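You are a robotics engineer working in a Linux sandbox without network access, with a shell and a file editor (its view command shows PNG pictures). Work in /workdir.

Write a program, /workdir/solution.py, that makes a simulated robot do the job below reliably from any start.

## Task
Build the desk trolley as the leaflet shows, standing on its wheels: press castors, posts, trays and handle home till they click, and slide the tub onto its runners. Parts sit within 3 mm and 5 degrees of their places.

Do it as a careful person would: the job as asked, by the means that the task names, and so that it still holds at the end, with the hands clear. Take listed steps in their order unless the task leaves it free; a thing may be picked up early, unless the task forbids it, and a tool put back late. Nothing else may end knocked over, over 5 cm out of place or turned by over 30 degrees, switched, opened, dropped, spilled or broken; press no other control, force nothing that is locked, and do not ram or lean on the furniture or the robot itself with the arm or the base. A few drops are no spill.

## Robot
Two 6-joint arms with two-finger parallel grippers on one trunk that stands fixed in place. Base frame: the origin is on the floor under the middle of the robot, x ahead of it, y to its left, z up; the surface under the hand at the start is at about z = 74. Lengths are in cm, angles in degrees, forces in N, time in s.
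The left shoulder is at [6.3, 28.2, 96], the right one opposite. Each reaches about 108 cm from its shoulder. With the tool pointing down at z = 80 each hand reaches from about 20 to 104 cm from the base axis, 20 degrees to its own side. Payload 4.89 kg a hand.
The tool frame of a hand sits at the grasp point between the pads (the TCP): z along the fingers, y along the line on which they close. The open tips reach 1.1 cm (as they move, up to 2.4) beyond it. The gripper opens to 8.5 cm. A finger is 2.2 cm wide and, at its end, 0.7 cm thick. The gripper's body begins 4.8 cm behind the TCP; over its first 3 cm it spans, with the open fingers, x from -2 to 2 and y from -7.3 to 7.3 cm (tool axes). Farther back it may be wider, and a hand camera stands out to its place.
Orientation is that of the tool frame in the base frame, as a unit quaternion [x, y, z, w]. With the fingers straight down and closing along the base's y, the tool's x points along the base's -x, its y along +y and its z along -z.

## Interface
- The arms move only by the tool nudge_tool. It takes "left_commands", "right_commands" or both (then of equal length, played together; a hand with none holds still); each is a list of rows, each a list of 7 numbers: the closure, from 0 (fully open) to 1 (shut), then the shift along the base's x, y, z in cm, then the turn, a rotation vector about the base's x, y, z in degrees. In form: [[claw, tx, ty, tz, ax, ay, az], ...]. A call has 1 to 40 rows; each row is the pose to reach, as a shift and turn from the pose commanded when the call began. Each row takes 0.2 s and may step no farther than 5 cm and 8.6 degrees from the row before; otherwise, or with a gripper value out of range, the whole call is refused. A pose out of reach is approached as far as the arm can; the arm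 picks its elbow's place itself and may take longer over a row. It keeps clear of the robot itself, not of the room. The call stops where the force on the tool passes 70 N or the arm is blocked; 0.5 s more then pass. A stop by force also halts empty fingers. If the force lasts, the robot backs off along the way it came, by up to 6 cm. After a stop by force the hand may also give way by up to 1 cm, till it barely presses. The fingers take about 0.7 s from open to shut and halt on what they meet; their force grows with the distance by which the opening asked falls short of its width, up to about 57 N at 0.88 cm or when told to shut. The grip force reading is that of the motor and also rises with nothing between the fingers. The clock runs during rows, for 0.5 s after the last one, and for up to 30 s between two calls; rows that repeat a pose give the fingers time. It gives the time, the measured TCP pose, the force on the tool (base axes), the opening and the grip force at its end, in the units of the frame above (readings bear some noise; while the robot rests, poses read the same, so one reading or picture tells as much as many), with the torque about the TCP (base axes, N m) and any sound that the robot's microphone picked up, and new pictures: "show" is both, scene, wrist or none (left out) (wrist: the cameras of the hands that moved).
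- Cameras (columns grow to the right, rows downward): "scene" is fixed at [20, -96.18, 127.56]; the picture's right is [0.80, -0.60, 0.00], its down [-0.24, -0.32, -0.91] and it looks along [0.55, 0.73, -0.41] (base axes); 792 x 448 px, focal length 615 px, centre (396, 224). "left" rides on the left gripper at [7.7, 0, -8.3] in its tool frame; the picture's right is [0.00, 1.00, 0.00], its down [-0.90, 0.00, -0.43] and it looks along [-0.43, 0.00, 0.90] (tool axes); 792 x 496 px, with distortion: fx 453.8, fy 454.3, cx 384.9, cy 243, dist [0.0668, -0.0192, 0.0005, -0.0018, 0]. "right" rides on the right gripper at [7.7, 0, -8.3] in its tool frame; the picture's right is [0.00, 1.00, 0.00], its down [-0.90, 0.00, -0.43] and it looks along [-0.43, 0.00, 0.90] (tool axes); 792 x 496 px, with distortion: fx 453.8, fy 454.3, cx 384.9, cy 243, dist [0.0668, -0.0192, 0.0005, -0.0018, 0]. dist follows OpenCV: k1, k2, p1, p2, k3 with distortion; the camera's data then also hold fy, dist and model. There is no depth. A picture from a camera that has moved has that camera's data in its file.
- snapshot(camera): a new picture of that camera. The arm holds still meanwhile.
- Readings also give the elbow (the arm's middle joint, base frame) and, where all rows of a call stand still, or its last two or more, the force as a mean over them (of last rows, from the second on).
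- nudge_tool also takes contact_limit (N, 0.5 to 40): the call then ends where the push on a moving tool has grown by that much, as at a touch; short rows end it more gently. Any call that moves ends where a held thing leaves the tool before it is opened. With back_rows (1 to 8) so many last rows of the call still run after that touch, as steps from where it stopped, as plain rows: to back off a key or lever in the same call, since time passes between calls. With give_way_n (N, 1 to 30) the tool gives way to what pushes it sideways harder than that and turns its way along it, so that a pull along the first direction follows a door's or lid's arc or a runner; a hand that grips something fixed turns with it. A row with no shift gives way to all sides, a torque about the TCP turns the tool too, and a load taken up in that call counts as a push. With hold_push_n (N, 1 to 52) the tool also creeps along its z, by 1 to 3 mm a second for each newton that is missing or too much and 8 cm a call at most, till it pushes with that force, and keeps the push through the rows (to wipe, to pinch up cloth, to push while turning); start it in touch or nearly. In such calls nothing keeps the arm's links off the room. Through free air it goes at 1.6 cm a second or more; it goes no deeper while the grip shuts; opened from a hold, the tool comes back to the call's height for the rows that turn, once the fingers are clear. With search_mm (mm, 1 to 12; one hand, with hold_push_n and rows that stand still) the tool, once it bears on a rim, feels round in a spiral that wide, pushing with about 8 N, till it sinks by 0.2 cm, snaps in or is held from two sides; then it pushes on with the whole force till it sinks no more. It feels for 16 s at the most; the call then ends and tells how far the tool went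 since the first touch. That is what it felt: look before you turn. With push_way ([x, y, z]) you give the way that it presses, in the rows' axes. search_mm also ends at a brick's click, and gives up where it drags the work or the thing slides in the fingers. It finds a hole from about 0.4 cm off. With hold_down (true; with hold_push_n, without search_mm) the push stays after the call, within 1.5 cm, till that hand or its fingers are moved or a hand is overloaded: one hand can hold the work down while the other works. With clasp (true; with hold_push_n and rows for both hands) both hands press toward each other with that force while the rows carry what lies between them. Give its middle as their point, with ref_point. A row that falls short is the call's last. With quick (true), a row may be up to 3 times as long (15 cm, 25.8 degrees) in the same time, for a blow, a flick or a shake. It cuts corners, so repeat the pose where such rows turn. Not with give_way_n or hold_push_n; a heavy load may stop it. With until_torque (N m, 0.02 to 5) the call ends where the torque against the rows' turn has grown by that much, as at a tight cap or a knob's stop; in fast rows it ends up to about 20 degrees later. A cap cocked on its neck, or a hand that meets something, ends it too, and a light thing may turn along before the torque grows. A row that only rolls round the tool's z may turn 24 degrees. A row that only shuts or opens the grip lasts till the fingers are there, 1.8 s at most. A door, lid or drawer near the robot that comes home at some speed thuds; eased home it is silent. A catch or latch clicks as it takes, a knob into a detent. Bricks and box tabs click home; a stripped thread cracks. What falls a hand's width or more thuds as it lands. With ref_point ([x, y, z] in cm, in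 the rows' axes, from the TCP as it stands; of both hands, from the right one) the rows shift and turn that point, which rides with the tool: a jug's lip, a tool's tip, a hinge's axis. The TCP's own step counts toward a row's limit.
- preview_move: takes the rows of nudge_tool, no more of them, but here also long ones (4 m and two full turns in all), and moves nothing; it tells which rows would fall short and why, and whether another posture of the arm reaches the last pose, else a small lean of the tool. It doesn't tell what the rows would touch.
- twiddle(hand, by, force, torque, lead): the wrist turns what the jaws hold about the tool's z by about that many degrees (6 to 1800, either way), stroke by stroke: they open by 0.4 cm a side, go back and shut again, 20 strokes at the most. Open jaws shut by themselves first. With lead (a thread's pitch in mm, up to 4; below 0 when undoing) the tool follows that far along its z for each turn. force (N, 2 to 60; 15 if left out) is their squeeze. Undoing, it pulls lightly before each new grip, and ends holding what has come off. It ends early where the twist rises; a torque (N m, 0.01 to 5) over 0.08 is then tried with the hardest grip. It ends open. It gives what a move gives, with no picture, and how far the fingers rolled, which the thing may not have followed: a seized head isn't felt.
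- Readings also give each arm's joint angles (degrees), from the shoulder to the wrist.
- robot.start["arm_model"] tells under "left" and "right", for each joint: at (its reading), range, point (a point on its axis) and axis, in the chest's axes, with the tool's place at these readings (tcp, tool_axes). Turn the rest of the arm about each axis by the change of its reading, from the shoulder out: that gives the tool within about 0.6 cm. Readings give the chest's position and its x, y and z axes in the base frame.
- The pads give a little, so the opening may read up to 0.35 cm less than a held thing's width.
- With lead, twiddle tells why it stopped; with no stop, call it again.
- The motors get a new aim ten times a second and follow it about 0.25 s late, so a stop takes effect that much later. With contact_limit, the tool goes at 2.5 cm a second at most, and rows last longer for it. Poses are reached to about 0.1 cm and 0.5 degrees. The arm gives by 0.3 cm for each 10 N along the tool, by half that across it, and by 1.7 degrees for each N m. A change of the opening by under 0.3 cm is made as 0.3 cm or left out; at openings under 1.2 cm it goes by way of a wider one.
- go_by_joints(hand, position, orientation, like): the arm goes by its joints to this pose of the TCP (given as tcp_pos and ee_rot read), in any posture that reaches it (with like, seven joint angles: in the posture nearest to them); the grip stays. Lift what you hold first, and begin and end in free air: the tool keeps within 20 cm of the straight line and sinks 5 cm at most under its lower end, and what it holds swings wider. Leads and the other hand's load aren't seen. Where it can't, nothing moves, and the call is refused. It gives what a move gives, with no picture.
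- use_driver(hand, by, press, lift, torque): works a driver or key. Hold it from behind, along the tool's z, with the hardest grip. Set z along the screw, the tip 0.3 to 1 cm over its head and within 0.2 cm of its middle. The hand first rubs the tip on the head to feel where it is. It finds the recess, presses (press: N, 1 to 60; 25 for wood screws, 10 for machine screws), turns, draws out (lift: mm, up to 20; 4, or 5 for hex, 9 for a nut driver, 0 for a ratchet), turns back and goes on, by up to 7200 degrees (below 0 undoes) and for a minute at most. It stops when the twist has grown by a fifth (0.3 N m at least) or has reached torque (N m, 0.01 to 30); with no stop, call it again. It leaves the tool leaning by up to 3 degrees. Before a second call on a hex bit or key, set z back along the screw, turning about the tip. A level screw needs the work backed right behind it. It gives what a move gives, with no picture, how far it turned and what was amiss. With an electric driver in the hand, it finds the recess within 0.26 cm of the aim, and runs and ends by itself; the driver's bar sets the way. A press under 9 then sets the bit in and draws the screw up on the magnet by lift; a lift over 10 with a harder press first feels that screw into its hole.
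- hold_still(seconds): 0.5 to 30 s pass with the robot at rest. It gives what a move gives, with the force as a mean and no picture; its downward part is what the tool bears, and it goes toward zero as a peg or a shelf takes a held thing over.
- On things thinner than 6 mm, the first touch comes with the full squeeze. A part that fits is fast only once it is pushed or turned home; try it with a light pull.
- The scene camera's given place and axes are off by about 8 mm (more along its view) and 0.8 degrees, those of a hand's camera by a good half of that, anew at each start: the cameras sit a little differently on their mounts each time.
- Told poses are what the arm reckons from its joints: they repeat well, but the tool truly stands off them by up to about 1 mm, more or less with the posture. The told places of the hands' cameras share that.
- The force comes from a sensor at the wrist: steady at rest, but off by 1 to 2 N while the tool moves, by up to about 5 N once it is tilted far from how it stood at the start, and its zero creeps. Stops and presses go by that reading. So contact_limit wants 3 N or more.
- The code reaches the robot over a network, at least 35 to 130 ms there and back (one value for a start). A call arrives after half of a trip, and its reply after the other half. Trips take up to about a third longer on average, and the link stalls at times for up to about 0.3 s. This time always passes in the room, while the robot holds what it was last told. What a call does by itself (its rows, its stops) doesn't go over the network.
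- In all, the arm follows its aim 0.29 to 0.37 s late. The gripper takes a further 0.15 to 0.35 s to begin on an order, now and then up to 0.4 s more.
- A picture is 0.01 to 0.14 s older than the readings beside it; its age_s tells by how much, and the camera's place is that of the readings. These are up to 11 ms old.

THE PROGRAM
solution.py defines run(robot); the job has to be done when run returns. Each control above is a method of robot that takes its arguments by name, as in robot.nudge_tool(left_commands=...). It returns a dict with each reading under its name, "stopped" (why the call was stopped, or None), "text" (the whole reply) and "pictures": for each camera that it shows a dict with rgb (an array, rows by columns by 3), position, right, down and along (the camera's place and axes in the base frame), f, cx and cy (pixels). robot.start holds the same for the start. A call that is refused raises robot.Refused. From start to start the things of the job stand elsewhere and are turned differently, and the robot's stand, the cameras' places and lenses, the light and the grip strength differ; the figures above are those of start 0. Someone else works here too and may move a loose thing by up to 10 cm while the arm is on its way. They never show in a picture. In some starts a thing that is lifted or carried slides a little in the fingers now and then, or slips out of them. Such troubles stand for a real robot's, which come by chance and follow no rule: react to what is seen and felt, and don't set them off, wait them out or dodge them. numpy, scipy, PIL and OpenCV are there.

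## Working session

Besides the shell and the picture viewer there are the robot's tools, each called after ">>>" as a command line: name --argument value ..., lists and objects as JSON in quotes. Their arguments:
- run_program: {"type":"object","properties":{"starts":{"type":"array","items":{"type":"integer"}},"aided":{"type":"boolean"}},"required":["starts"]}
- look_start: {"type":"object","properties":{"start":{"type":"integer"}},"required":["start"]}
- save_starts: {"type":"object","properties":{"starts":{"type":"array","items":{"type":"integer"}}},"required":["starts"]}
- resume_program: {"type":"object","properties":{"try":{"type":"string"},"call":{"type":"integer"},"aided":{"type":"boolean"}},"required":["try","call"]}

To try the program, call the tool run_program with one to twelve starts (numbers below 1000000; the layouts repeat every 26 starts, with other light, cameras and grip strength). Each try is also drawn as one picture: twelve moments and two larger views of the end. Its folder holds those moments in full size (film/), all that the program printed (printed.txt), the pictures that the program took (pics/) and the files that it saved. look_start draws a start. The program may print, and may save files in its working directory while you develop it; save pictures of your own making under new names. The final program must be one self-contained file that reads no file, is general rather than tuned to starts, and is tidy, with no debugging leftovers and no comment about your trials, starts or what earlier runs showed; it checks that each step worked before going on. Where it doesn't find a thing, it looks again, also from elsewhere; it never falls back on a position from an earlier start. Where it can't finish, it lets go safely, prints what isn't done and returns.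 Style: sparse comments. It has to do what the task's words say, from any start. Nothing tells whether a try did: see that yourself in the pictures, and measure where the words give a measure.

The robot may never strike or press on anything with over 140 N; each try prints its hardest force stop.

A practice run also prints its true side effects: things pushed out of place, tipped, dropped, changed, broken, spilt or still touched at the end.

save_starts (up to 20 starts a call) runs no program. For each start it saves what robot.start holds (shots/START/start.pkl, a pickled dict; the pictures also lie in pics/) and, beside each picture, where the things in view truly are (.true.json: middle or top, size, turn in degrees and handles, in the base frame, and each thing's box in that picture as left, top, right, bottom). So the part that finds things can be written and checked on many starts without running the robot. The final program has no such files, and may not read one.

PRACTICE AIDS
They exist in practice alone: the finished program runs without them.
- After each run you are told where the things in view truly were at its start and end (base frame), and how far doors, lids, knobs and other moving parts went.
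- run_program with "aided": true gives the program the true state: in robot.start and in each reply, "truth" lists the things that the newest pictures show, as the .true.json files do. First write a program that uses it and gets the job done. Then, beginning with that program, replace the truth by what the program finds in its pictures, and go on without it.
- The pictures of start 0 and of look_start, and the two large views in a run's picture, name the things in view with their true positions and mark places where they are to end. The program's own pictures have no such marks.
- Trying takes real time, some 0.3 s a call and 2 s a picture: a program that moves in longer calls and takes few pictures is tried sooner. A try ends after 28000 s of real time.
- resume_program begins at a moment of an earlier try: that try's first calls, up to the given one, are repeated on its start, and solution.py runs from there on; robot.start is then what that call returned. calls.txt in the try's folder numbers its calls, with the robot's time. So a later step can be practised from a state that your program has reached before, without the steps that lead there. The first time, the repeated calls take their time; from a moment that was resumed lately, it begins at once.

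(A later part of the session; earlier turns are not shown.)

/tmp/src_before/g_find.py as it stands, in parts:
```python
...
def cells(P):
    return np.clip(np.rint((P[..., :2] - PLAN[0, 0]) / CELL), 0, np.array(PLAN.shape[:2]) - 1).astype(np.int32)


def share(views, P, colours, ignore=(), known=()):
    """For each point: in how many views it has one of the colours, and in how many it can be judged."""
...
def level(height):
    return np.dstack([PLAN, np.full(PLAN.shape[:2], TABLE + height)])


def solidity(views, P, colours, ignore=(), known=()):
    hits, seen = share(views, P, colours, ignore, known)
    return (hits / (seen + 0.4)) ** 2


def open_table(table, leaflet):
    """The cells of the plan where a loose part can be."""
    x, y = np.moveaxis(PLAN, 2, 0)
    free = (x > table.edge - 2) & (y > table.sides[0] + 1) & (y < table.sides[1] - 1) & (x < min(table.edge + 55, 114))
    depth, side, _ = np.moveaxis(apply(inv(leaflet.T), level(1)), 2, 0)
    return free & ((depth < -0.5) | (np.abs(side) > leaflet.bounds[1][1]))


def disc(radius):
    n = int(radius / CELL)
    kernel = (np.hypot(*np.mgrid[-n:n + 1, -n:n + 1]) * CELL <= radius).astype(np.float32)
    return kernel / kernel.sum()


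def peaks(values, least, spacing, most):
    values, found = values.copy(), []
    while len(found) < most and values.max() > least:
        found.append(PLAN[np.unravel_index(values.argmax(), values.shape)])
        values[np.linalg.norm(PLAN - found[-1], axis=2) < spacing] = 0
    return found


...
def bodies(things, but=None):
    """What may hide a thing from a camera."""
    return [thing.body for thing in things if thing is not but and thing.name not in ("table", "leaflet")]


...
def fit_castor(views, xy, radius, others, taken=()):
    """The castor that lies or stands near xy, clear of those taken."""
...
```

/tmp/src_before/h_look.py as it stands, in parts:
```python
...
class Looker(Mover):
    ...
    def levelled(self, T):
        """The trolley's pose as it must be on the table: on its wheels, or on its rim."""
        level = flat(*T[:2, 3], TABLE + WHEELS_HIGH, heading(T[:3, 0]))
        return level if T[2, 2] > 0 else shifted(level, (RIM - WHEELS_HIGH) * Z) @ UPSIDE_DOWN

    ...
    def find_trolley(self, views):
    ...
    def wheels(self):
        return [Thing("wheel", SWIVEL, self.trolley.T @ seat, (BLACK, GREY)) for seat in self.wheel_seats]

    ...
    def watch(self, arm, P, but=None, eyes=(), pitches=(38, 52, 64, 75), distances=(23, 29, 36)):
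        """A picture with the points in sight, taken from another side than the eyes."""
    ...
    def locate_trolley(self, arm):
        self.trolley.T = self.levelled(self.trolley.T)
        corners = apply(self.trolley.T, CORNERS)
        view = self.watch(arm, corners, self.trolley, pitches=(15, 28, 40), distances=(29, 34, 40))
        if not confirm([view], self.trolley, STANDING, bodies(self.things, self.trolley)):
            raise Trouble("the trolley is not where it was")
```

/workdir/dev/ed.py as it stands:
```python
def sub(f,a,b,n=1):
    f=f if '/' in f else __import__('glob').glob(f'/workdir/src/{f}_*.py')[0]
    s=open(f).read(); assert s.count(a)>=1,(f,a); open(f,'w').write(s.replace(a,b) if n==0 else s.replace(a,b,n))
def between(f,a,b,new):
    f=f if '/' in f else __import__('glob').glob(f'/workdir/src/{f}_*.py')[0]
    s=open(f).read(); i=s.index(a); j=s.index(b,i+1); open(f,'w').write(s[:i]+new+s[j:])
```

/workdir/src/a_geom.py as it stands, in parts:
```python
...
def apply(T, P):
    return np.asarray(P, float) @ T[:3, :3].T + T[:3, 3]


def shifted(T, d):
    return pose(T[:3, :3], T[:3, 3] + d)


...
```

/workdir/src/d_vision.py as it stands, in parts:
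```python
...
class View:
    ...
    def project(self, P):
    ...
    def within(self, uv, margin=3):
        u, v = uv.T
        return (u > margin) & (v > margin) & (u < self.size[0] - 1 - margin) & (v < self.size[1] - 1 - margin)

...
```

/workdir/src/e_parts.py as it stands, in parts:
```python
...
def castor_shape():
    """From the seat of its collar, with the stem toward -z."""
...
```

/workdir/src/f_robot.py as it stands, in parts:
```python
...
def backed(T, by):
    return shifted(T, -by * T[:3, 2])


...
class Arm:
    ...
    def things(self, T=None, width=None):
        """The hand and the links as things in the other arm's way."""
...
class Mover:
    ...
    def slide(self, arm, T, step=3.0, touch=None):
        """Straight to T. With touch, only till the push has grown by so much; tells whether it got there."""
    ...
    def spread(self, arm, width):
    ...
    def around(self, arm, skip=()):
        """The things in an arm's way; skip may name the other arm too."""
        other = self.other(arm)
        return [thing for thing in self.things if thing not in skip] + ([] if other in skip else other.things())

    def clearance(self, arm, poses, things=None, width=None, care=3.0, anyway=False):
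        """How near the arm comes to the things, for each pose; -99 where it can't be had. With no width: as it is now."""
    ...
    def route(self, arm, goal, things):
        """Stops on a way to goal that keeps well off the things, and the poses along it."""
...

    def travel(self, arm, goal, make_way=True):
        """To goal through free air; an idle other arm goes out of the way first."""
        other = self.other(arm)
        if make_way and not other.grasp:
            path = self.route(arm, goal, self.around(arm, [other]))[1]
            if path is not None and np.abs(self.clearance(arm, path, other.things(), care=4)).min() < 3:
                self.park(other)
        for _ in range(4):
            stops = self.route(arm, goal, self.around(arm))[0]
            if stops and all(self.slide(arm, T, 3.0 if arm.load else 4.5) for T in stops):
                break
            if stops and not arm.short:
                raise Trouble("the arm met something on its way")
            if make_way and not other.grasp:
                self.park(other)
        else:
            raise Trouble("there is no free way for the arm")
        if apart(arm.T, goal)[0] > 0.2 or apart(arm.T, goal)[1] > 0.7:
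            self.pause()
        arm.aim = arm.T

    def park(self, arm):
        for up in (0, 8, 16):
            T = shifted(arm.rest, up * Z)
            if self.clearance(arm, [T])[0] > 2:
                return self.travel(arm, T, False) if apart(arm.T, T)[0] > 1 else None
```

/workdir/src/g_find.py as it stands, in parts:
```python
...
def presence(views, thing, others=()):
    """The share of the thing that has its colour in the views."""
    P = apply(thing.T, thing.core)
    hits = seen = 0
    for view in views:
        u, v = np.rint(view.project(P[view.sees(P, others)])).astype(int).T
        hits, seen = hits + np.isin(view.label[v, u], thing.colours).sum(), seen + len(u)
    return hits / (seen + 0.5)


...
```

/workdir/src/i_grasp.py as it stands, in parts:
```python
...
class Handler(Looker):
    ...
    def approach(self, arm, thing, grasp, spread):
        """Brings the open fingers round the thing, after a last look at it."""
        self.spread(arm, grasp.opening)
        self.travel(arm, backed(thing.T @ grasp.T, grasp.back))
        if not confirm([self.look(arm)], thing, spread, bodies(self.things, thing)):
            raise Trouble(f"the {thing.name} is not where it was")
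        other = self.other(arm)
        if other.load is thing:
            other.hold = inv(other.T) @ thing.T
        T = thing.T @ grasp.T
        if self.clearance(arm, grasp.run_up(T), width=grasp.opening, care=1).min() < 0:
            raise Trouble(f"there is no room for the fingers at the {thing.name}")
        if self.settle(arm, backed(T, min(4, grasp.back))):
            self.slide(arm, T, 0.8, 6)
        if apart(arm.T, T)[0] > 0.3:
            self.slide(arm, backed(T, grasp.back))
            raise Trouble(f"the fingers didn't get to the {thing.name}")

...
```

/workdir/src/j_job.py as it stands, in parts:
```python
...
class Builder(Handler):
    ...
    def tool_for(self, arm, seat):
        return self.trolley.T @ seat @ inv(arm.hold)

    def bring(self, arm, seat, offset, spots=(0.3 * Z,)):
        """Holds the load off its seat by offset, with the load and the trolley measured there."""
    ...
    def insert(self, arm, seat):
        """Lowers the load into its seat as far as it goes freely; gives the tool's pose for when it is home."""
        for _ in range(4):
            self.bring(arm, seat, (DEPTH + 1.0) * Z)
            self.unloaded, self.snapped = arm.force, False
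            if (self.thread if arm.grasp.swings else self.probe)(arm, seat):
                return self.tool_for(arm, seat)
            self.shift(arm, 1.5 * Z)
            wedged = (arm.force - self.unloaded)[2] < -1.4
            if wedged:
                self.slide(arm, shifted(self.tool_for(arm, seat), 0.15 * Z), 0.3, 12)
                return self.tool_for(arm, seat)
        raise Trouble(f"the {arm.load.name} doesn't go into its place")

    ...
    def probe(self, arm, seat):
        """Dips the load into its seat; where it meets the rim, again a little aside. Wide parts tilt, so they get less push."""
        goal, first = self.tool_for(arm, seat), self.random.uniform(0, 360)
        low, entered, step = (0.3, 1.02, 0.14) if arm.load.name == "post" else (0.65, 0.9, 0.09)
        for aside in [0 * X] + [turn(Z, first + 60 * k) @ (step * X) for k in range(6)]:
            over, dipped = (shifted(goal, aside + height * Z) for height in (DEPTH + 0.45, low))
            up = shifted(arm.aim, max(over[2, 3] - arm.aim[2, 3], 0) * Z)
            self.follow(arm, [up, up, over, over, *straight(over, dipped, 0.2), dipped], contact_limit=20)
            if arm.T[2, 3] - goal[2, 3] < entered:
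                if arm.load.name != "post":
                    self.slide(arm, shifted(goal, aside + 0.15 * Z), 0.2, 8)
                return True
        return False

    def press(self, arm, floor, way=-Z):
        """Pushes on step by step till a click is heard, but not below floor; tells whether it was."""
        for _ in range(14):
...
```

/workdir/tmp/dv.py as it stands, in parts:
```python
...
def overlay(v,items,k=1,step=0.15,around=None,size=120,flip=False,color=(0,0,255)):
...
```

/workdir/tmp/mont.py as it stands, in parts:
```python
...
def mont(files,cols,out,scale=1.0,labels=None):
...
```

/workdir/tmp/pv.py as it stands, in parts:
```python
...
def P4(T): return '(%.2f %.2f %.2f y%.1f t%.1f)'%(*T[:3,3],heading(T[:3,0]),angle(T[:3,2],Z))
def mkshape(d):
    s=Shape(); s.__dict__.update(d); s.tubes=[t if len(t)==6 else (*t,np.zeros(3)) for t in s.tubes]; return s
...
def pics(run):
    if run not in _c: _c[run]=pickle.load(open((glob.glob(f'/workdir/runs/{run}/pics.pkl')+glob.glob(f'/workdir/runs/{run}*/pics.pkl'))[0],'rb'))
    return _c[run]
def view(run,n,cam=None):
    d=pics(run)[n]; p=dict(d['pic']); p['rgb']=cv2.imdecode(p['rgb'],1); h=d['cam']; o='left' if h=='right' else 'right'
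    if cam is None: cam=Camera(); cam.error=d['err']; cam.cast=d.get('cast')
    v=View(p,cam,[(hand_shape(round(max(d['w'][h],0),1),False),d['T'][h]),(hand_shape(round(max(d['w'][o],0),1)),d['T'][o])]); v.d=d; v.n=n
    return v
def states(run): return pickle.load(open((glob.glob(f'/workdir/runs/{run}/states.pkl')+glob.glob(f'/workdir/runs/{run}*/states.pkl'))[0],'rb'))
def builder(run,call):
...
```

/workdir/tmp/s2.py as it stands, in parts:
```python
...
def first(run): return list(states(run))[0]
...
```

```bash
cd /workdir; PYTHONPATH=dev python3 - <<'E'
from ed import *
sub('f','''    def travel(self, arm, goal, make_way=True):
        """To goal through free air; an idle other arm goes out of the way first."""
        other = self.other(arm)
        if make_way and not other.grasp:
            path = self.route(arm, goal, self.around(arm, [other]))[1]
            if path is not None and np.abs(self.clearance(arm, path, other.things(), care=4)).min() < 3:
                self.park(other)
''','''    def make_way(self, arm, poses):
        """Parks the other arm if it is idle and near any of the poses."""
        other = self.other(arm)
        if not other.grasp and self.clearance(arm, poses, other.things(), care=4, anyway=True).min() < 3:
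            self.park(other)

    def travel(self, arm, goal, first=True):
        """To goal through free air; with first, an idle other arm has to make way."""
        other = self.other(arm)
        if first and not other.grasp:
            path = self.route(arm, goal, self.around(arm, [other]))[1]
            if path is not None:
                self.make_way(arm, path)
''')
sub('f','''            if make_way and not other.grasp:
                self.park(other)
        else:''','''            if first and not other.grasp:
                self.park(other)
        else:''')
sub('i','''        self.spread(arm, grasp.opening)
        self.travel(arm, backed(thing.T @ grasp.T, grasp.back))
''','''        self.spread(arm, grasp.opening)
        self.make_way(arm, [backed(thing.T @ grasp.T, by) for by in (-3, 0, 3)])
        self.travel(arm, backed(thing.T @ grasp.T, grasp.back))
''')
sub('j','''            self.bring(arm, seat, (DEPTH + 1.0) * Z)
''','''            self.bring(arm, seat, (DEPTH + 1.0) * Z)
            self.make_way(arm, [shifted(self.tool_for(arm, seat), -2 * Z)])
''')
sub('j','''            if arm.T[2, 3] - goal[2, 3] < entered:
                if arm.load.name != "post":
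                    self.slide(arm, shifted(goal, aside + 0.15 * Z), 0.2, 8)
                return True
        return False
''','''            if arm.T[2, 3] - goal[2, 3] < entered:
                if arm.load.name == "post":
                    return True
                self.slide(arm, shifted(goal, aside + 0.15 * Z), 0.2, 8)
                if arm.T[2, 3] - goal[2, 3] < 0.33:
                    return True
        return False
''')
E
grep -H '!!' runs/049*/log.txt | sed 's/runs.049_start//; s/.log.txt//' | cut -c1-200 | grep -v '^128'; grep -h 'insert ->' runs/04[79]*/log.txt -B3 | grep -A3 -E 'measure -> (top|handle)' | grep 'insert' | cut -c1-90
```

```text
105:[277 p57 79s] !! locate_trolley the trolley is not where it was pics [56] scores [0.31]
105:[846 p146 145s] !! push_tub the tub can't be reached to push it pics [144, 145] scores [0.79, 0.69]
105:[884 p160 152s] !! push_tub the tub can't be reached to push it pics [158, 159] scores [0.75, 0.64]
105:[918 p174 158s] !! push_tub the tub can't be reached to push it pics [172, 173] scores [0.77, 0.63]
105:[954 p188 163s] !! push_tub the tub can't be reached to push it pics [186, 187] scores [0.76, 0.63]
105:[988 p202 170s] !! push_tub the tub can't be reached to push it pics [200, 201] scores [0.76, 0.63]
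105:[1022 p216 175s] !! push_tub the tub can't be reached to push it pics [214, 215] scores [0.78, 0.63]
106:[471 p78 96s] !! poke the shelf didn't click home pics [77] scores [0.7]
106:[586 p101 111s] !! approach the post is not where it was pics [100] scores [0.84]
106:[625 p114 116s] !! insert the post slipped out of the fingers pics [113] scores [0.84]
106:[711 p132 125s] !! fetch no post is in view pics [130, 131] scores [0.75, 0.71]
106:[738 p144 132s] !! fetch no post is in view pics [136, 137, 133, 143] scores [0.77]
106:[764 p156 137s] !! fetch no post is in view pics [148, 149, 155, 144] scores [0.8]
106:[790 p168 141s] !! fetch no post is in view pics [160, 161, 167, 157] scores [0.79]
106:[816 p180 147s] !! fetch no post is in view pics [172, 173, 179, 169] scores [0.77]
106:[842 p192 152s] !! fetch no post is in view pics [184, 181, 185, 191] scores [0.8]
108:[568 p88 100s] !! approach the top is not where it was pics [87] scores [0.03]
110:[529 p91 118s] !! poke the shelf didn't click home pics [90] scores [0.66]
111:[180 p46 77s] !! measure the castor or the trolley is not where it was pics [44, 45] scores [0.32, 0.79]
111:[318 p78 119s] !! approach the arm met something on its way pics [76, 77] scores [0.8, 0.72]
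111:[319 p78 119s] !! recover the arm met something on its way pics [76, 77] scores [0.8, 0.72]
111:[320 p78 119s] !! recover the arm met something on its way pics [76, 77] scores [0.8, 0.72]
113:[890 p148 166s] !! push_tub the tub can't be reached to push it pics [146, 147] scores [0.75, 0.65]
113:[928 p162 172s] !! push_tub the tub can't be reached to push it pics [160, 161] scores [0.8, 0.66]
114:[472 p80 104s] !! poke the shelf didn't click home pics [79] scores [0.73]
119:[119 p37 64s] !! locate_trolley the trolley is not where it was pics [36] scores [0.83]
119:[325 p76 120s] !! locate_trolley the trolley is not where it was pics [75] scores [0.25]
119:[848 p154 175s] !! locate_tub the tub doesn't hang on its runners pics [152, 153] scores [0.34, 0.58]
119:[889 p168 180s] !! locate_tub the tub doesn't hang on its runners pics [166, 167] scores [0.25, 0.59]
119:[923 p182 186s] !! locate_tub the tub doesn't hang on its runners pics [180, 181] scores [0.23, 0.6]
119:[960 p196 191s] !! locate_tub the tub doesn't hang on its runners pics [194, 195] scores [0.27, 0.59]
119:[995 p210 197s] !! locate_tub the tub doesn't hang on its runners pics [208, 209] scores [0.24, 0.6]
119:[1029 p224 203s] !! locate_tub the tub doesn't hang on its runners pics [222, 223] scores [0.26, 0.58]
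123:[195 p48 88s] !! fetch no castor is in view pics [46, 47] scores [0.82, 0.73]
123:[222 p60 103s] !! fetch no castor is in view pics [51] scores [0.16]
123:[314 p80 119s] !! approach there is no free way for the arm pics [79] scores [0.95]
[789 p137 88s]    insert -> [-0.01 -0.02  0.17] [-0.3  0.2  0.5] tool (76.77 -21.97 102.92
[868 p150 94s]    insert -> [0.01 0.06 0.27] [0.1 0.  2.2] tool (83.10 -33.62 108.06 y178.
[704 p136 92s]    insert -> [ 0.03 -0.03  0.2 ] [-0.1 -0.3  1.1] tool (77.04 -16.20 103.06
[789 p152 97s]    insert -> [0.01 0.05 0.22] [-0.2  0.3  1.9] tool (83.63 -28.59 107.61 y1
[635 p107 67s]    insert -> [ 0.02 -0.04  0.24] [-0.2 -0.9  1.1] tool (72.31 -6.97 102.93 
[715 p120 72s]    insert -> [-0.03  0.01  0.24] [ 0.8 -1.6  2.9] tool (80.18 -18.87 107.67
[649 p110 85s]    insert -> [-0.02 -0.05  0.22] [1.1 0.4 0.7] tool (78.09 -18.54 102.94 y9
[705 p120 93s]    insert -> [0.04 0.06 0.22] [0.4 0.3 0.8] tool (83.10 -32.74 107.97 y-178
[631 p106 115s]    insert -> [-0.02 -0.    0.22] [-0.1 -0.7  0.9] tool (77.28 -11.84 103.0
[707 p119 123s]    insert -> [-0.    0.04  0.24] [-0.2 -0.1  3.2] tool (83.69 -24.17 107.6
[607 p95 105s]    insert -> [-0.   -0.    0.19] [ 0.  -0.3  1.4] tool (72.16 -6.66 103.03 
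[684 p108 113s]    insert -> [-0.03 -0.03  0.27] [ 0.  -0.1  2.7] tool (78.27 -17.99 107.8
[622 p104 111s]    insert -> [-0.02 -0.01  0.23] [ 0.1 -0.5  0.8] tool (67.41 -2.66 102.95
[681 p114 119s]    insert -> [ 0.03 -0.01  0.23] [-0.9  0.5  3.9] tool (72.99 -13.57 107.9
[750 p126 143s]    insert -> [0.01 0.01 0.24] [ 0.1 -0.7  2. ] tool (77.88 -8.00 103.13 y-
[825 p139 152s]    insert -> [-0.05  0.04  0.26] [-0.3  0.1  2.9] tool (84.46 -20.00 107.8
[736 p133 167s]    insert -> [-0.07 -0.04  0.2 ] [0.5 0.5 1.6] tool (71.73 -7.87 103.03 y9
[814 p146 175s]    insert -> [-0.1  -0.05  0.28] [0.  0.2 3.1] tool (78.45 -19.93 107.67 y
[640 p99 129s]    insert -> [-0.01 -0.05  0.16] [ 0.7 -1.   1.2] tool (80.70 -7.49 103.20 
[724 p115 140s]    insert -> [-0.04 -0.03  0.23] [-0.3 -0.2  3. ] tool (74.12 -19.44 107.7
[694 p115 128s]    insert -> [ 0.07 -0.01  0.45] [ 0.3 -0.1  5.9] tool (78.32 -9.65 103.45
[753 p125 136s]    insert -> [0.05 0.05 0.22] [0.6 0.3 1.7] tool (84.73 -16.79 107.81 y-16
[687 p107 129s]    insert -> [ 0.06 -0.02  0.22] [0.  0.2 3. ] tool (76.58 -16.73 103.01 y
[766 p120 137s]    insert -> [0.02 0.04 0.27] [-0.4 -1.   2.8] tool (81.50 -4.44 107.71 y-
[683 p125 154s]    insert -> [-0.04 -0.03  0.24] [-0.6 -0.8  0.1] tool (72.69 -11.62 102.9
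[761 p138 163s]    insert -> [ 0.05 -0.06  0.25] [ 1.3 -0.9  2.3] tool (79.91 -23.58 107.6
[697 p131 159s]    insert -> [-0.01 -0.05  0.21] [0.3 0.1 3.4] tool (72.84 -11.64 103.04 y
[779 p147 170s]    insert -> [0.06 0.03 0.21] [0.1 0.  2.5] tool (76.27 -25.99 107.62 y160
```

```bash
cd /workdir; PYTHONPATH=dev python3 - <<'E'
from ed import *
sub('j','< 0.33:','< 0.36:')
E
grep -B6 -A3 '!! locate_trolley' runs/049_start105/log.txt runs/049_start119/log.txt | cut -c1-240 | sed 's/runs.049_start//; s/.log.txt//'; cd tmp; cat > q.py <<'E'
from pv import *
ims=[]
for run,n in (('049_start105',56),('049_start119',36),('049_start119',75),('049_start106',100)):
    v=view(run,n); fits=[(mkshape(s),T) for s,T,_ in v.d['fits'][-1:]]
    ims.append(overlay(v,fits,1,0.15,None,0,flip=True))
mont(ims,2,'/workdir/tmp/a.png',1)
E
python3 q.py
```

```text
105-[255 p55 77s]    locate_trolley -> base(68.44 -11.51 76.67 y89.3 t180.0) pics [54] scores [0.41]
105-[255 p55 77s] carry_base  
105-[263 p56 78s]    approach -> left base(68.20 -11.46 76.66 y89.2 t179.8) G(w2.5 o4.6 c0.00) tool (61.62 -11.33 75.36 y-90.6 t90.3) pics [55] scores [0.63]
105-[265 p56 78s]    close -> 2.56
105-[266 p56 78s] set_down left (75.60 -11.51 79.08 y-90.0 t0.0)
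105-[272 p56 79s]    relax (69.08 -11.54 80.46 y89.9 t89.8) [ 0.2 -0.2  0.1] True
105:[277 p57 79s] !! locate_trolley the trolley is not where it was pics [56] scores [0.31]
105-[277 p57 79s] recover
105-[305 p69 90s]    take_stock -> base(77.42 -11.46 79.11 y-90.0 t0.0) shelf(95.52 31.55 73.97 y74.6 t0.0) top(97.80 -44.29 75.11 y-80.8 t0.0) tub(78.88 -61.00 74.00 y1.2 t0.0) handle(94.27 11.04 76.50 y175.4 t133.2) 
105-[305 p69 90s] turn_over
--
119-[91 p32 54s] == step 2 wall 385
119-[91 p32 54s] mount_castor [-9.2 -5.7  0. ]
119-[101 p35 60s]    inspect -> castor(92.94 -16.10 75.02 y-113.5 t52.7) pics [32, 33, 34] scores [0.68]
119-[101 p35 62s] make_room castor(92.94 -16.10 75.02 y-113.5 t52.7)
119-[101 p35 63s] drag 
119-[111 p36 63s]    approach -> right base(81.48 -11.60 76.60 y90.3 t180.0) G(w6.0 o6.0 c0.00) tool (81.47 -11.61 79.11 y90.5 t179.5) pics [35] scores [0.86]
119:[119 p37 64s] !! locate_trolley the trolley is not where it was pics [36] scores [0.83]
119-[119 p37 64s] recover
119-[145 p49 84s]    take_stock -> base(79.93 -8.63 76.61 y90.4 t180.0) shelf(96.50 29.14 74.04 y53.0 t0.0) top(91.83 -49.91 75.09 y-15.9 t0.0) tub(70.18 -52.64 73.98 y97.4 t0.0) handle(66.32 5.87 76.53 y-162.6 t133.0)
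119-[145 p49 84s] mount_castor [-9.2 -5.7  0. ]
--
119-[306 p74 117s]    locate_trolley -> base(63.62 -14.27 76.64 y91.3 t180.0) pics [73] scores [0.95]
119-[306 p74 117s] carry_base  
119-[313 p75 118s]    approach -> left base(63.53 -13.95 76.55 y91.4 t179.9) G(w2.5 o4.6 c0.30) tool (56.57 -14.27 75.31 y-82.8 t89.7) pics [74] scores [0.79]
119-[315 p75 118s]    close -> 2.56
119-[316 p75 118s] set_down left (70.40 -11.27 79.08 y-70.0 t0.0)
119-[320 p75 119s]    relax (63.84 -13.50 80.38 y104.2 t90.5) [0.8 0.1 2. ] True
119:[325 p76 120s] !! locate_trolley the trolley is not where it was pics [75] scores [0.25]
119-[325 p76 120s] recover
119-[353 p88 127s]    take_stock -> base(72.05 -11.10 79.13 y-65.2 t0.0) shelf(96.48 29.16 74.05 y53.0 t0.0) top(91.82 -49.89 75.11 y-15.8 t0.0) tub(70.19 -52.61 73.99 y97.4 t0.0) handle(66.07 5.93 76.52 y-163.8 t133.0
119-[353 p88 127s] turn_over
```

View /workdir/tmp/a.png

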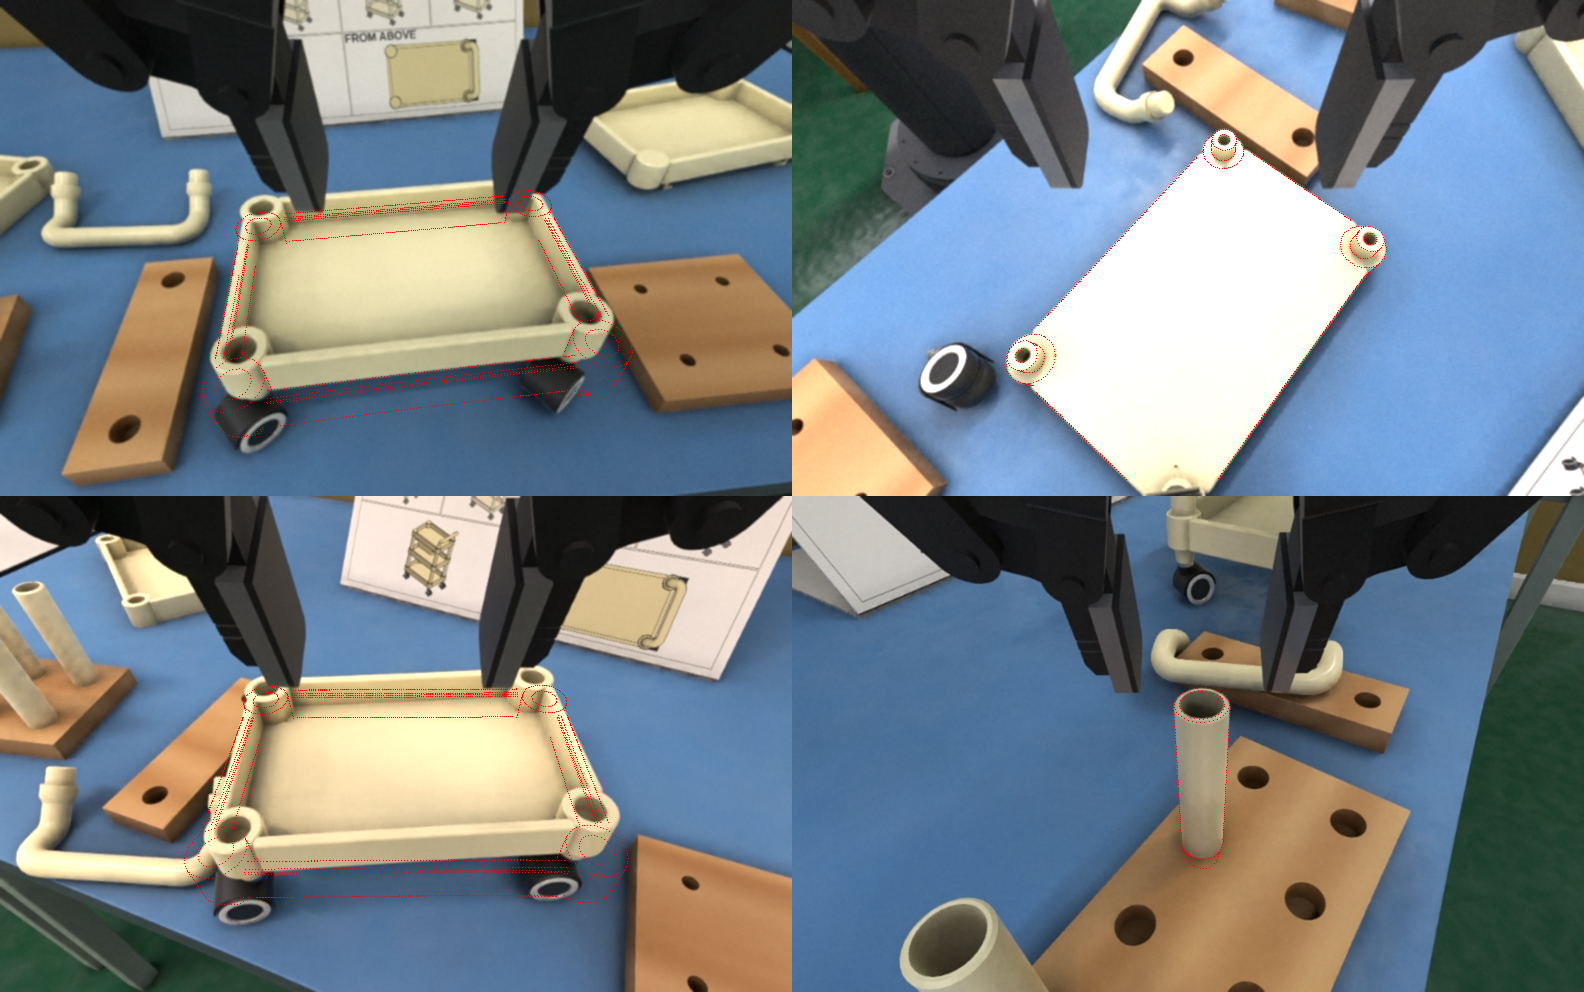

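```bash
cd /workdir; for f in runs/047*/log.txt runs/049*/log.txt runs/050*/log.txt; do echo -n "$(echo $f | cut -d/ -f2 | cut -c1-3,10-) "; awk '/turn_over/{f=1} /mount_post/{f=0} f' $f | grep -E 'set_down|locate_trolley|STOP|drag' | sed -E 's/^\[[^]]*\] +//; s/pics \[[0-9, ]*\] scores//; s/locate_trolley -> base/L/; s/set_down (l|r)[a-z]*/S\1/; s/ t[0-9.]+\)/)/; s/ 7[69]\.[0-9]+ y/ y/; s/ +/ /g' | tr '\n' ' ' | cut -c1-330; echo; done
```

```text
04721 drag_to_edge Sl (76.27 28.06 75.36 y96.6) drag  L(68.25 -21.72 y89.6) [0.95] Sl (76.20 -21.72 y-90.0) L(76.31 -21.81 y-90.3) [0.72] Sr (83.20 -21.81 y90.0) L(83.25 -21.95 y90.0) [0.72] 

04725 drag_to_edge Sl (94.61 35.86 y-75.5) drag  L(67.99 -16.33 y89.7) [0.95] Sl (75.20 -16.32 y-90.0) L(75.34 -16.34 y-90.7) [0.7] Sr (83.20 -16.34 y90.0) L(83.19 -16.28 y89.6) [0.71] 

0474 drag_to_edge drag  L(58.18 -2.18 y90.0) [0.95] 

0475 drag_to_edge Sl (92.19 18.33 y-94.7) drag  L(63.09 -6.52 y89.8) [0.95] Sl (70.40 -6.52 y-90.0) L(70.54 -6.35 y-90.2) [0.74] Sl (78.40 -6.35 y90.0) L(78.32 -6.50 y89.4) [0.72] 

0478 drag_to_edge drag  L(68.22 -21.39 y90.2) [0.95] Sl (75.60 -21.39 y-90.0) L(75.67 -21.26 y-89.7) [0.69] Sr (83.60 -21.26 y90.0) L(83.64 -21.25 y89.7) [0.73] 

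0479 
049105 drag_to_edge Sr (94.32 11.02 y175.5) drag  L(68.44 -11.51 y89.3) [0.41] Sl (75.60 -11.51 y-90.0) !! locate_trolley the trolley is not where it was [0.31] Sr (83.60 -11.46 y90.0) L(83.67 -11.57 y89.5) [0.75] 

049106 drag_to_edge drag  L(68.54 -22.71 y90.0) [0.8] Sl (75.60 -22.71 y-90.0) L(75.69 -22.67 y-90.3) [0.72] Sr (83.60 -22.67 y90.0) L(83.54 -22.66 y89.7) [0.72] 

049107 drag_to_edge Sr (93.53 -27.92 y88.4) drag  L(63.02 -6.26 y89.6) [0.96] Sl (70.40 -6.26 y-90.0) STOP row 11 (left hand): touch; the [63.76, -6.23, 80.43] [-0.5, -2.6, 0.4] L(70.41 -6.26 y-90.0) [0.71] Sl (78.40 -6.26 y90.0) L(78.45 -6.27 y90.2) [0.72] 

049108 drag_to_edge drag  L(58.32 -1.70 y89.6) [0.96] Sl (65.60 -1.70 y-90.0) STOP row 12 (left hand): touch; the [59.03, -1.61, 80.45] [0.8, -0.4, 1.6] L(65.72 -1.53 y-89.7) [0.72] Sl (73.60 -1.53 y90.0) L(73.72 -1.70 y90.5) [0.72] 

049110 drag_to_edge Sl (78.06 42.51 y101.7) drag  L(68.03 -4.50 y90.0) [0.93] Sl (75.20 -7.50 y-90.0) L(75.31 -7.65 y-90.6) [0.7] Sl (83.20 -7.65 y-90.0) L(83.20 -7.78 y-89.7) [0.71] 

049111 drag_to_edge drag  STOP row 3 (left hand): the force on [68.85, -1.8, 79.94] [79.4, -5.7, -15.5] STOP row 2 (left hand): the force on [71.68, -1.56, 79.21] [28.8, -5.5, 2.3] STOP row 3 (left hand): the force on [81.45, 0.95, 80.33] [27.1, 16.3, 40.4] STOP row 1 (left hand): the arm was [84.13, 0.32, 81.69] [21.3, -5.3, -27.9] ST

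049113 drag_to_edge Sl (95.04 19.15 75.22 y-40.6) drag  L(58.16 -6.60 y90.3) [0.96] Sl (65.60 -6.60 y-90.0) L(65.58 -6.63 y-89.9) [0.71] Sl (73.60 -6.63 y90.0) L(73.50 -6.68 y89.4) [0.74] 

049114 drag_to_edge drag  L(68.16 -5.98 y89.7) [0.76] Sl (75.60 -5.98 y-90.0) STOP row 12 (left hand): touch; the [69.02, -6.01, 80.44] [-0.9, 3.7, -0.7] L(75.63 -5.98 y-89.8) [0.69] Sl (83.60 -5.98 y90.0) L(83.65 -6.24 y90.2) [0.71] 

049118 drag_to_edge Sr (86.85 6.73 y33.1) drag  STOP row 3 (right hand): the held th [67.51, -16.08, 83.06] [-0.2, 1.0, -1.8] L(68.31 -16.09 y90.4) [0.92] Sl (76.20 -16.09 y-90.0) L(76.42 -15.99 y-90.3) [0.7] Sr (83.20 -15.99 y90.0) L(83.12 -16.10 y89.7) [0.72] 

049119 drag_to_edge drag  L(63.62 -14.27 y91.3) [0.95] Sl (70.40 -11.27 y-70.0) !! locate_trolley the trolley is not where it was [0.25] Sl (78.40 -11.10 y90.0) L(78.52 -11.45 y90.3) [0.73] 

049123 drag_to_edge drag  L(63.04 -11.42 y89.4) [0.95] Sl (70.40 -11.45 y-90.0) L(70.37 -11.40 y-89.3) [0.69] Sl (78.40 -14.40 y70.0) L(78.44 -14.78 y69.6) [0.74] 

049128 
050111 drag_to_edge drag  STOP row 3 (left hand): the force on [69.42, -2.49, 79.82] [41.8, -20.6, -5.1] STOP row 2 (left hand): the force on [70.83, -2.27, 79.11] [25.8, -4.7, 2.1] 
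```

```bash
cd /workdir; PYTHONPATH=dev python3 - <<'E'
from ed import *
sub('g','''        hits, seen = hits + np.isin(view.label[v, u], thing.colours).sum(), seen + len(u)
''','''        label = view.label[v, u]
        hits, seen = hits + np.maximum(np.isin(label, thing.colours), 0.7 * (label == GREY)).sum(), seen + len(u)
''')
between('h','''        self.trolley.T = self.levelled(self.trolley.T)
        corners = apply(self.trolley.T, CORNERS)
        view =''','''trolley is not where it was")''','''        corners = apply(self.levelled(self.trolley.T), CORNERS)
        self.find_trolley([self.watch(arm, corners, self.trolley, pitches=(15, 28, 40), distances=(29, 34, 40))])
@@''')
sub('h','''@@trolley is not where it was")''','')
E
tail -5 src/h_look.py; awk -F'[][ ]' '$2>=130 && $2<=260' runs/049_start111/log.txt | cut -c1-220 | head -40; awk -F'[][ ]' '$2<=250 || ($2>=300&&$2<=316)' runs/049_start123/log.txt | grep -E 'take_stock|!!|inspect|travel|make_room|put_aside' | sed -E 's/(shelf|top|tub|handle)\([^)]*\)//g' | cut -c1-330
```

```text
    def locate_trolley(self, arm):
        corners = apply(self.levelled(self.trolley.T), CORNERS)
        self.find_trolley([self.watch(arm, corners, self.trolley, pitches=(15, 28, 40), distances=(29, 34, 40))])

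[132 p38 68s]    heard: snap
[132 p38 68s]    relax (74.70 -17.04 82.36 y-135.4 t154.6) [-5.7 -0.4 23.2] True
[135 p38 68s] == step 3 wall 467
[135 p38 68s] mount_castor [9.2 5.7 0. ]
[143 p41 73s]    inspect -> castor(68.76 4.66 74.79 y-52.7 t63.9) pics [38, 40, 39] scores [0.6]
[150 p42 74s]    approach -> left castor(68.75 4.67 74.74 y-53.6 t64.0) G(w3.1 o4.6 c1.40) tool (70.87 5.16 78.05 y36.4 t178.0) pics [41] scores [0.8]
[152 p42 74s]    close -> 3.28
[160 p44 76s]    measure -> castor(87.28 2.61 81.20 y-59.7 t0.6) base(81.60 -6.53 76.58 y90.2 t179.9) hold [-2.07 -0.91  3.28]  pics [42, 43] scores [0.68, 0.77]
[164 p44 76s]    dip [-0.06 -0.01  0.82] [-0.1  0.   2.9]
[165 p44 76s]    STOP row 4 (left hand): touch; the c [85.82, 0.82, 81.98] [0.5, -1.3, -0.4]
[165 p44 76s]    insert -> [-0.09 -0.05  0.8 ] [ 0.1  0.4 -0.3] tool (85.82 0.82 81.98 y30.6 t114.9)
[173 p44 76s]    relax (85.78 0.59 79.95 y31.7 t114.0) [-0.8 -2.4 12.6] False
[180 p46 77s] !! measure the castor or the trolley is not where it was pics [44, 45] scores [0.32, 0.79]
[180 p46 77s] recover
[186 p49 78s] put_aside left
[186 p49 78s] set_down left (79.34 27.16 74.86 y-53.6 t64.0)
[189 p49 78s]    relax (81.42 27.73 78.21 y36.6 t177.8) [-1.3  1.   0.3] False
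[220 p61 96s]    take_stock -> base(81.57 -5.90 76.63 y91.2 t179.9) shelf(99.14 21.79 74.00 y175.0 t0.1) top(88.95 -39.53 75.11 y-86.1 t0.0) tub(70.22 -48.15 73.98 y65.0 t0.0) handle(84.99 15.32 75.21 y-165.0 t102.1) cas
[220 p61 96s] mount_castor [9.2 5.7 0. ]
[227 p64 103s]    inspect -> castor(80.82 29.55 74.74 y47.0 t67.5) pics [62, 61, 63] scores [0.67]
[234 p65 103s]    approach -> left castor(80.74 29.48 74.75 y50.0 t68.0) G(w3.1 o4.6 c1.20) tool (83.09 28.03 77.38 y144.8 t154.7) pics [64] scores [0.76]
[236 p65 103s]    close -> 3.35
[242 p67 104s]    measure -> castor(86.99 3.46 81.30 y46.3 t1.2) base(81.58 -5.92 76.56 y91.0 t179.9) hold [ 1.59 -0.92  3.3 ]  pics [65, 66] scores [0.84, 0.75]
[246 p67 104s]    dip [ 0.07 -0.04  0.63] [-0.1  0.5  0.5]
[247 p67 104s]    insert -> [0.05 0.   0.14] [-0.2 -0.2  0.5] tool (86.91 4.82 81.49 y134.1 t135.0)
[250 p67 104s]    heard: snap
[250 p67 104s]    relax (86.90 4.84 81.31 y134.2 t134.3) [-1.5  1.3 16.8] True
[253 p67 104s] == step 4 wall 690
[253 p67 104s] mount_castor [ 9.2 -5.7  0. ]
[260 p70 110s]    inspect -> castor(92.45 -6.18 75.35 y-163.2 t89.5) pics [68, 69, 67] scores [0.64]
[260 p70 112s] make_room castor(92.45 -6.18 75.35 y-163.2 t89.5)
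[260 p70 112s] drag 
[55 p26 59s]    take_stock -> base(81.49 -11.51 76.60 y90.0 t179.9)     castor(69.17 -20.07 75.09 y-106.7 t51.9) castor(85.76 -31.60 74.74 y103.3 t48.3) castor(71.28 -46.74 74.78 y-29.9 t67.8) 3 8
[62 p29 64s]    inspect -> castor(85.64 -31.53 75.00 y104.7 t52.0) pics [27, 28, 26] scores [0.66]
[103 p35 72s]    inspect -> castor(69.08 -20.04 75.01 y-114.9 t52.3) pics [33, 32, 34] scores [0.6]
[142 p41 80s]    inspect -> castor(71.20 -46.68 74.85 y-29.7 t67.1) pics [40, 38, 39] scores [0.7]
[142 p41 81s] make_room castor(71.20 -46.68 74.85 y-29.7 t67.1)
[142 p41 81s]    inspect ->  pics [40, 38, 39] scores [0.7]
[152 p42 81s] put_aside right  
[164 p45 86s]    inspect -> castor(71.19 -46.69 74.86 y-29.7 t67.5) pics [43, 42, 44] scores [0.67]
[195 p48 88s] !! fetch no castor is in view pics [46, 47] scores [0.82, 0.73]
[222 p60 103s]    take_stock -> base(81.68 -11.31 76.62 y89.7 t180.0)     3 8
[222 p60 103s] !! fetch no castor is in view pics [51] scores [0.16]
[248 p72 110s]    take_stock -> base(81.67 -11.33 76.65 y89.7 t180.0)     castor(62.78 -42.41 74.98 y128.0 t51.3) 3 8
[314 p80 119s]    travel left (81.66 7.40 88.19 y57.9 t125.7) -> (52.89 -11.32 75.36 y-90.6 t90.0) [3.   1.77] other (46.05 -46.02 104.01 y-170.1 t169.6)
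[314 p80 119s] !! approach there is no free way for the arm pics [79] scores [0.95]
```

```bash
cd /workdir/tmp; cat > q.py <<'E'
from pv import *
import time
run='049_start123'
b=builder(run,195) if 195 in states(run) else None
print(sorted(k for k in states(run) if not isinstance(k,str)))
b=builder(run,[k for k in sorted(k for k in states(run) if not isinstance(k,str)) if k<=195][-1])
print([(t.name,P4(t.T)) for t in b.things if t.name!='post'])
c=np.array([62.78,-42.41,0])
T=None
for n in range(72,80):
    for nm,TT in pics(run)[n]['things']:
        if nm=='castor': T=TT
    if T is not None: break
ax=apply(T,AXLE); print(ax)
ims=[]
for rng in (range(0,12),range(48,60)):
    vs=[view(run,n,None) for n in rng]
    for v in vs: v.camera.error=b.left.camera.error if v.d['cam']=='left' else b.right.camera.error
    known=b.things[1:]+b.wheels()
    for z in (1.6,):
        h,s=share(vs,np.array([[*ax[:2],TABLE+z]]),(BLACK,),(GREY,),known); print(h,s)
    solid = [solidity(vs, level(z), (BLACK,), (GREY,), known) for z in (1.6, 3.3, 4.3)]
    free=open_table(b.table,b.leaflet)
    solid = free * np.maximum.reduce([cv2.filter2D(k, -1, disc(1.3)) for k in solid])
    print(solid[tuple(cells(ax))],[(p.round(1),solid[tuple(cells(p))].round(2)) for p in peaks(solid,0.1,2.2,8)])
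    t=time.process_time(); f=fit_castor(vs,ax[:2],1.75,bodies(known)); print(f and (P4(f.T),f.score),time.process_time()-t)
    for v in vs:
        if v.within(v.project(ax[None]))[0] and rng[0]: ims.append(overlay(v,[(castor_shape(),T)],3,0.15,ax,60,flip=True))
mont(ims,4,'/workdir/tmp/a.png',1)
E
python3 q.py
```

```text
[55, 96, 135, 195, 292, 385, 414, 445, 473, 502, 554, 583, 610, 640, 668, 721, 812, 928]
[('table', '(0.00 0.00 0.00 y0.0 t0.0)'), ('leaflet', '(102.91 -18.07 74.00 y-16.0 t28.0)'), ('base', '(81.62 -11.38 76.57 y90.2 t179.9)'), ('shelf', '(97.71 22.62 74.01 y90.4 t0.0)'), ('top', '(87.77 -46.05 75.11 y92.8 t0.0)'), ('tub', '(71.20 -64.00 73.98 y-1.9 t0.1)'), ('holder', '(70.44 19.58 74.01 y88.8 t0.0)'), ('holder', '(69.49 -31.77 74.00 y90.0 t0.0)'), ('holder', '(69.50 3.82 74.04 y2.0 t0.0)'), ('handle', '(83.98 6.75 76.50 y-92.3 t133.4)')]
[ 61.215 -40.614  75.75 ]
[3.] [3.]
0.6644068 [(array([ 85.2, -29.2]), np.float32(0.86)), (array([ 68.4, -22.4]), np.float32(0.79)), (array([ 61.2, -41.2]), np.float32(0.69)), (array([ 70.8, -49.6]), np.float32(0.41)), (array([ 85.2, -31.6]), np.float32(0.35)), (array([ 69.6, -20.4]), np.float32(0.31)), (array([112.8, -70.4]), np.float32(0.29)), (array([ 70.8, -47.2]), np.float32(0.26))]
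('(62.74 -42.43 74.90 y128.3 t51.8)', np.float64(0.7718987681367923)) 4.148246718
[2.] [2.]
0.6221917 [(array([ 60.8, -40.8]), np.float32(0.65)), (array([ 97.6, -70. ]), np.float32(0.32)), (array([107.2,  47.2]), np.float32(0.3)), (array([109.6,  47.2]), np.float32(0.29)), (array([100., -70.]), np.float32(0.28)), (array([98. , 47.2]), np.float32(0.27)), (array([ 62.4, -42.4]), np.float32(0.27)), (array([112. ,  47.2]), np.float32(0.26))]
('(57.65 -41.46 76.34 y97.7 t64.0)', np.float64(0.3326437040124777)) 2.684651786
```

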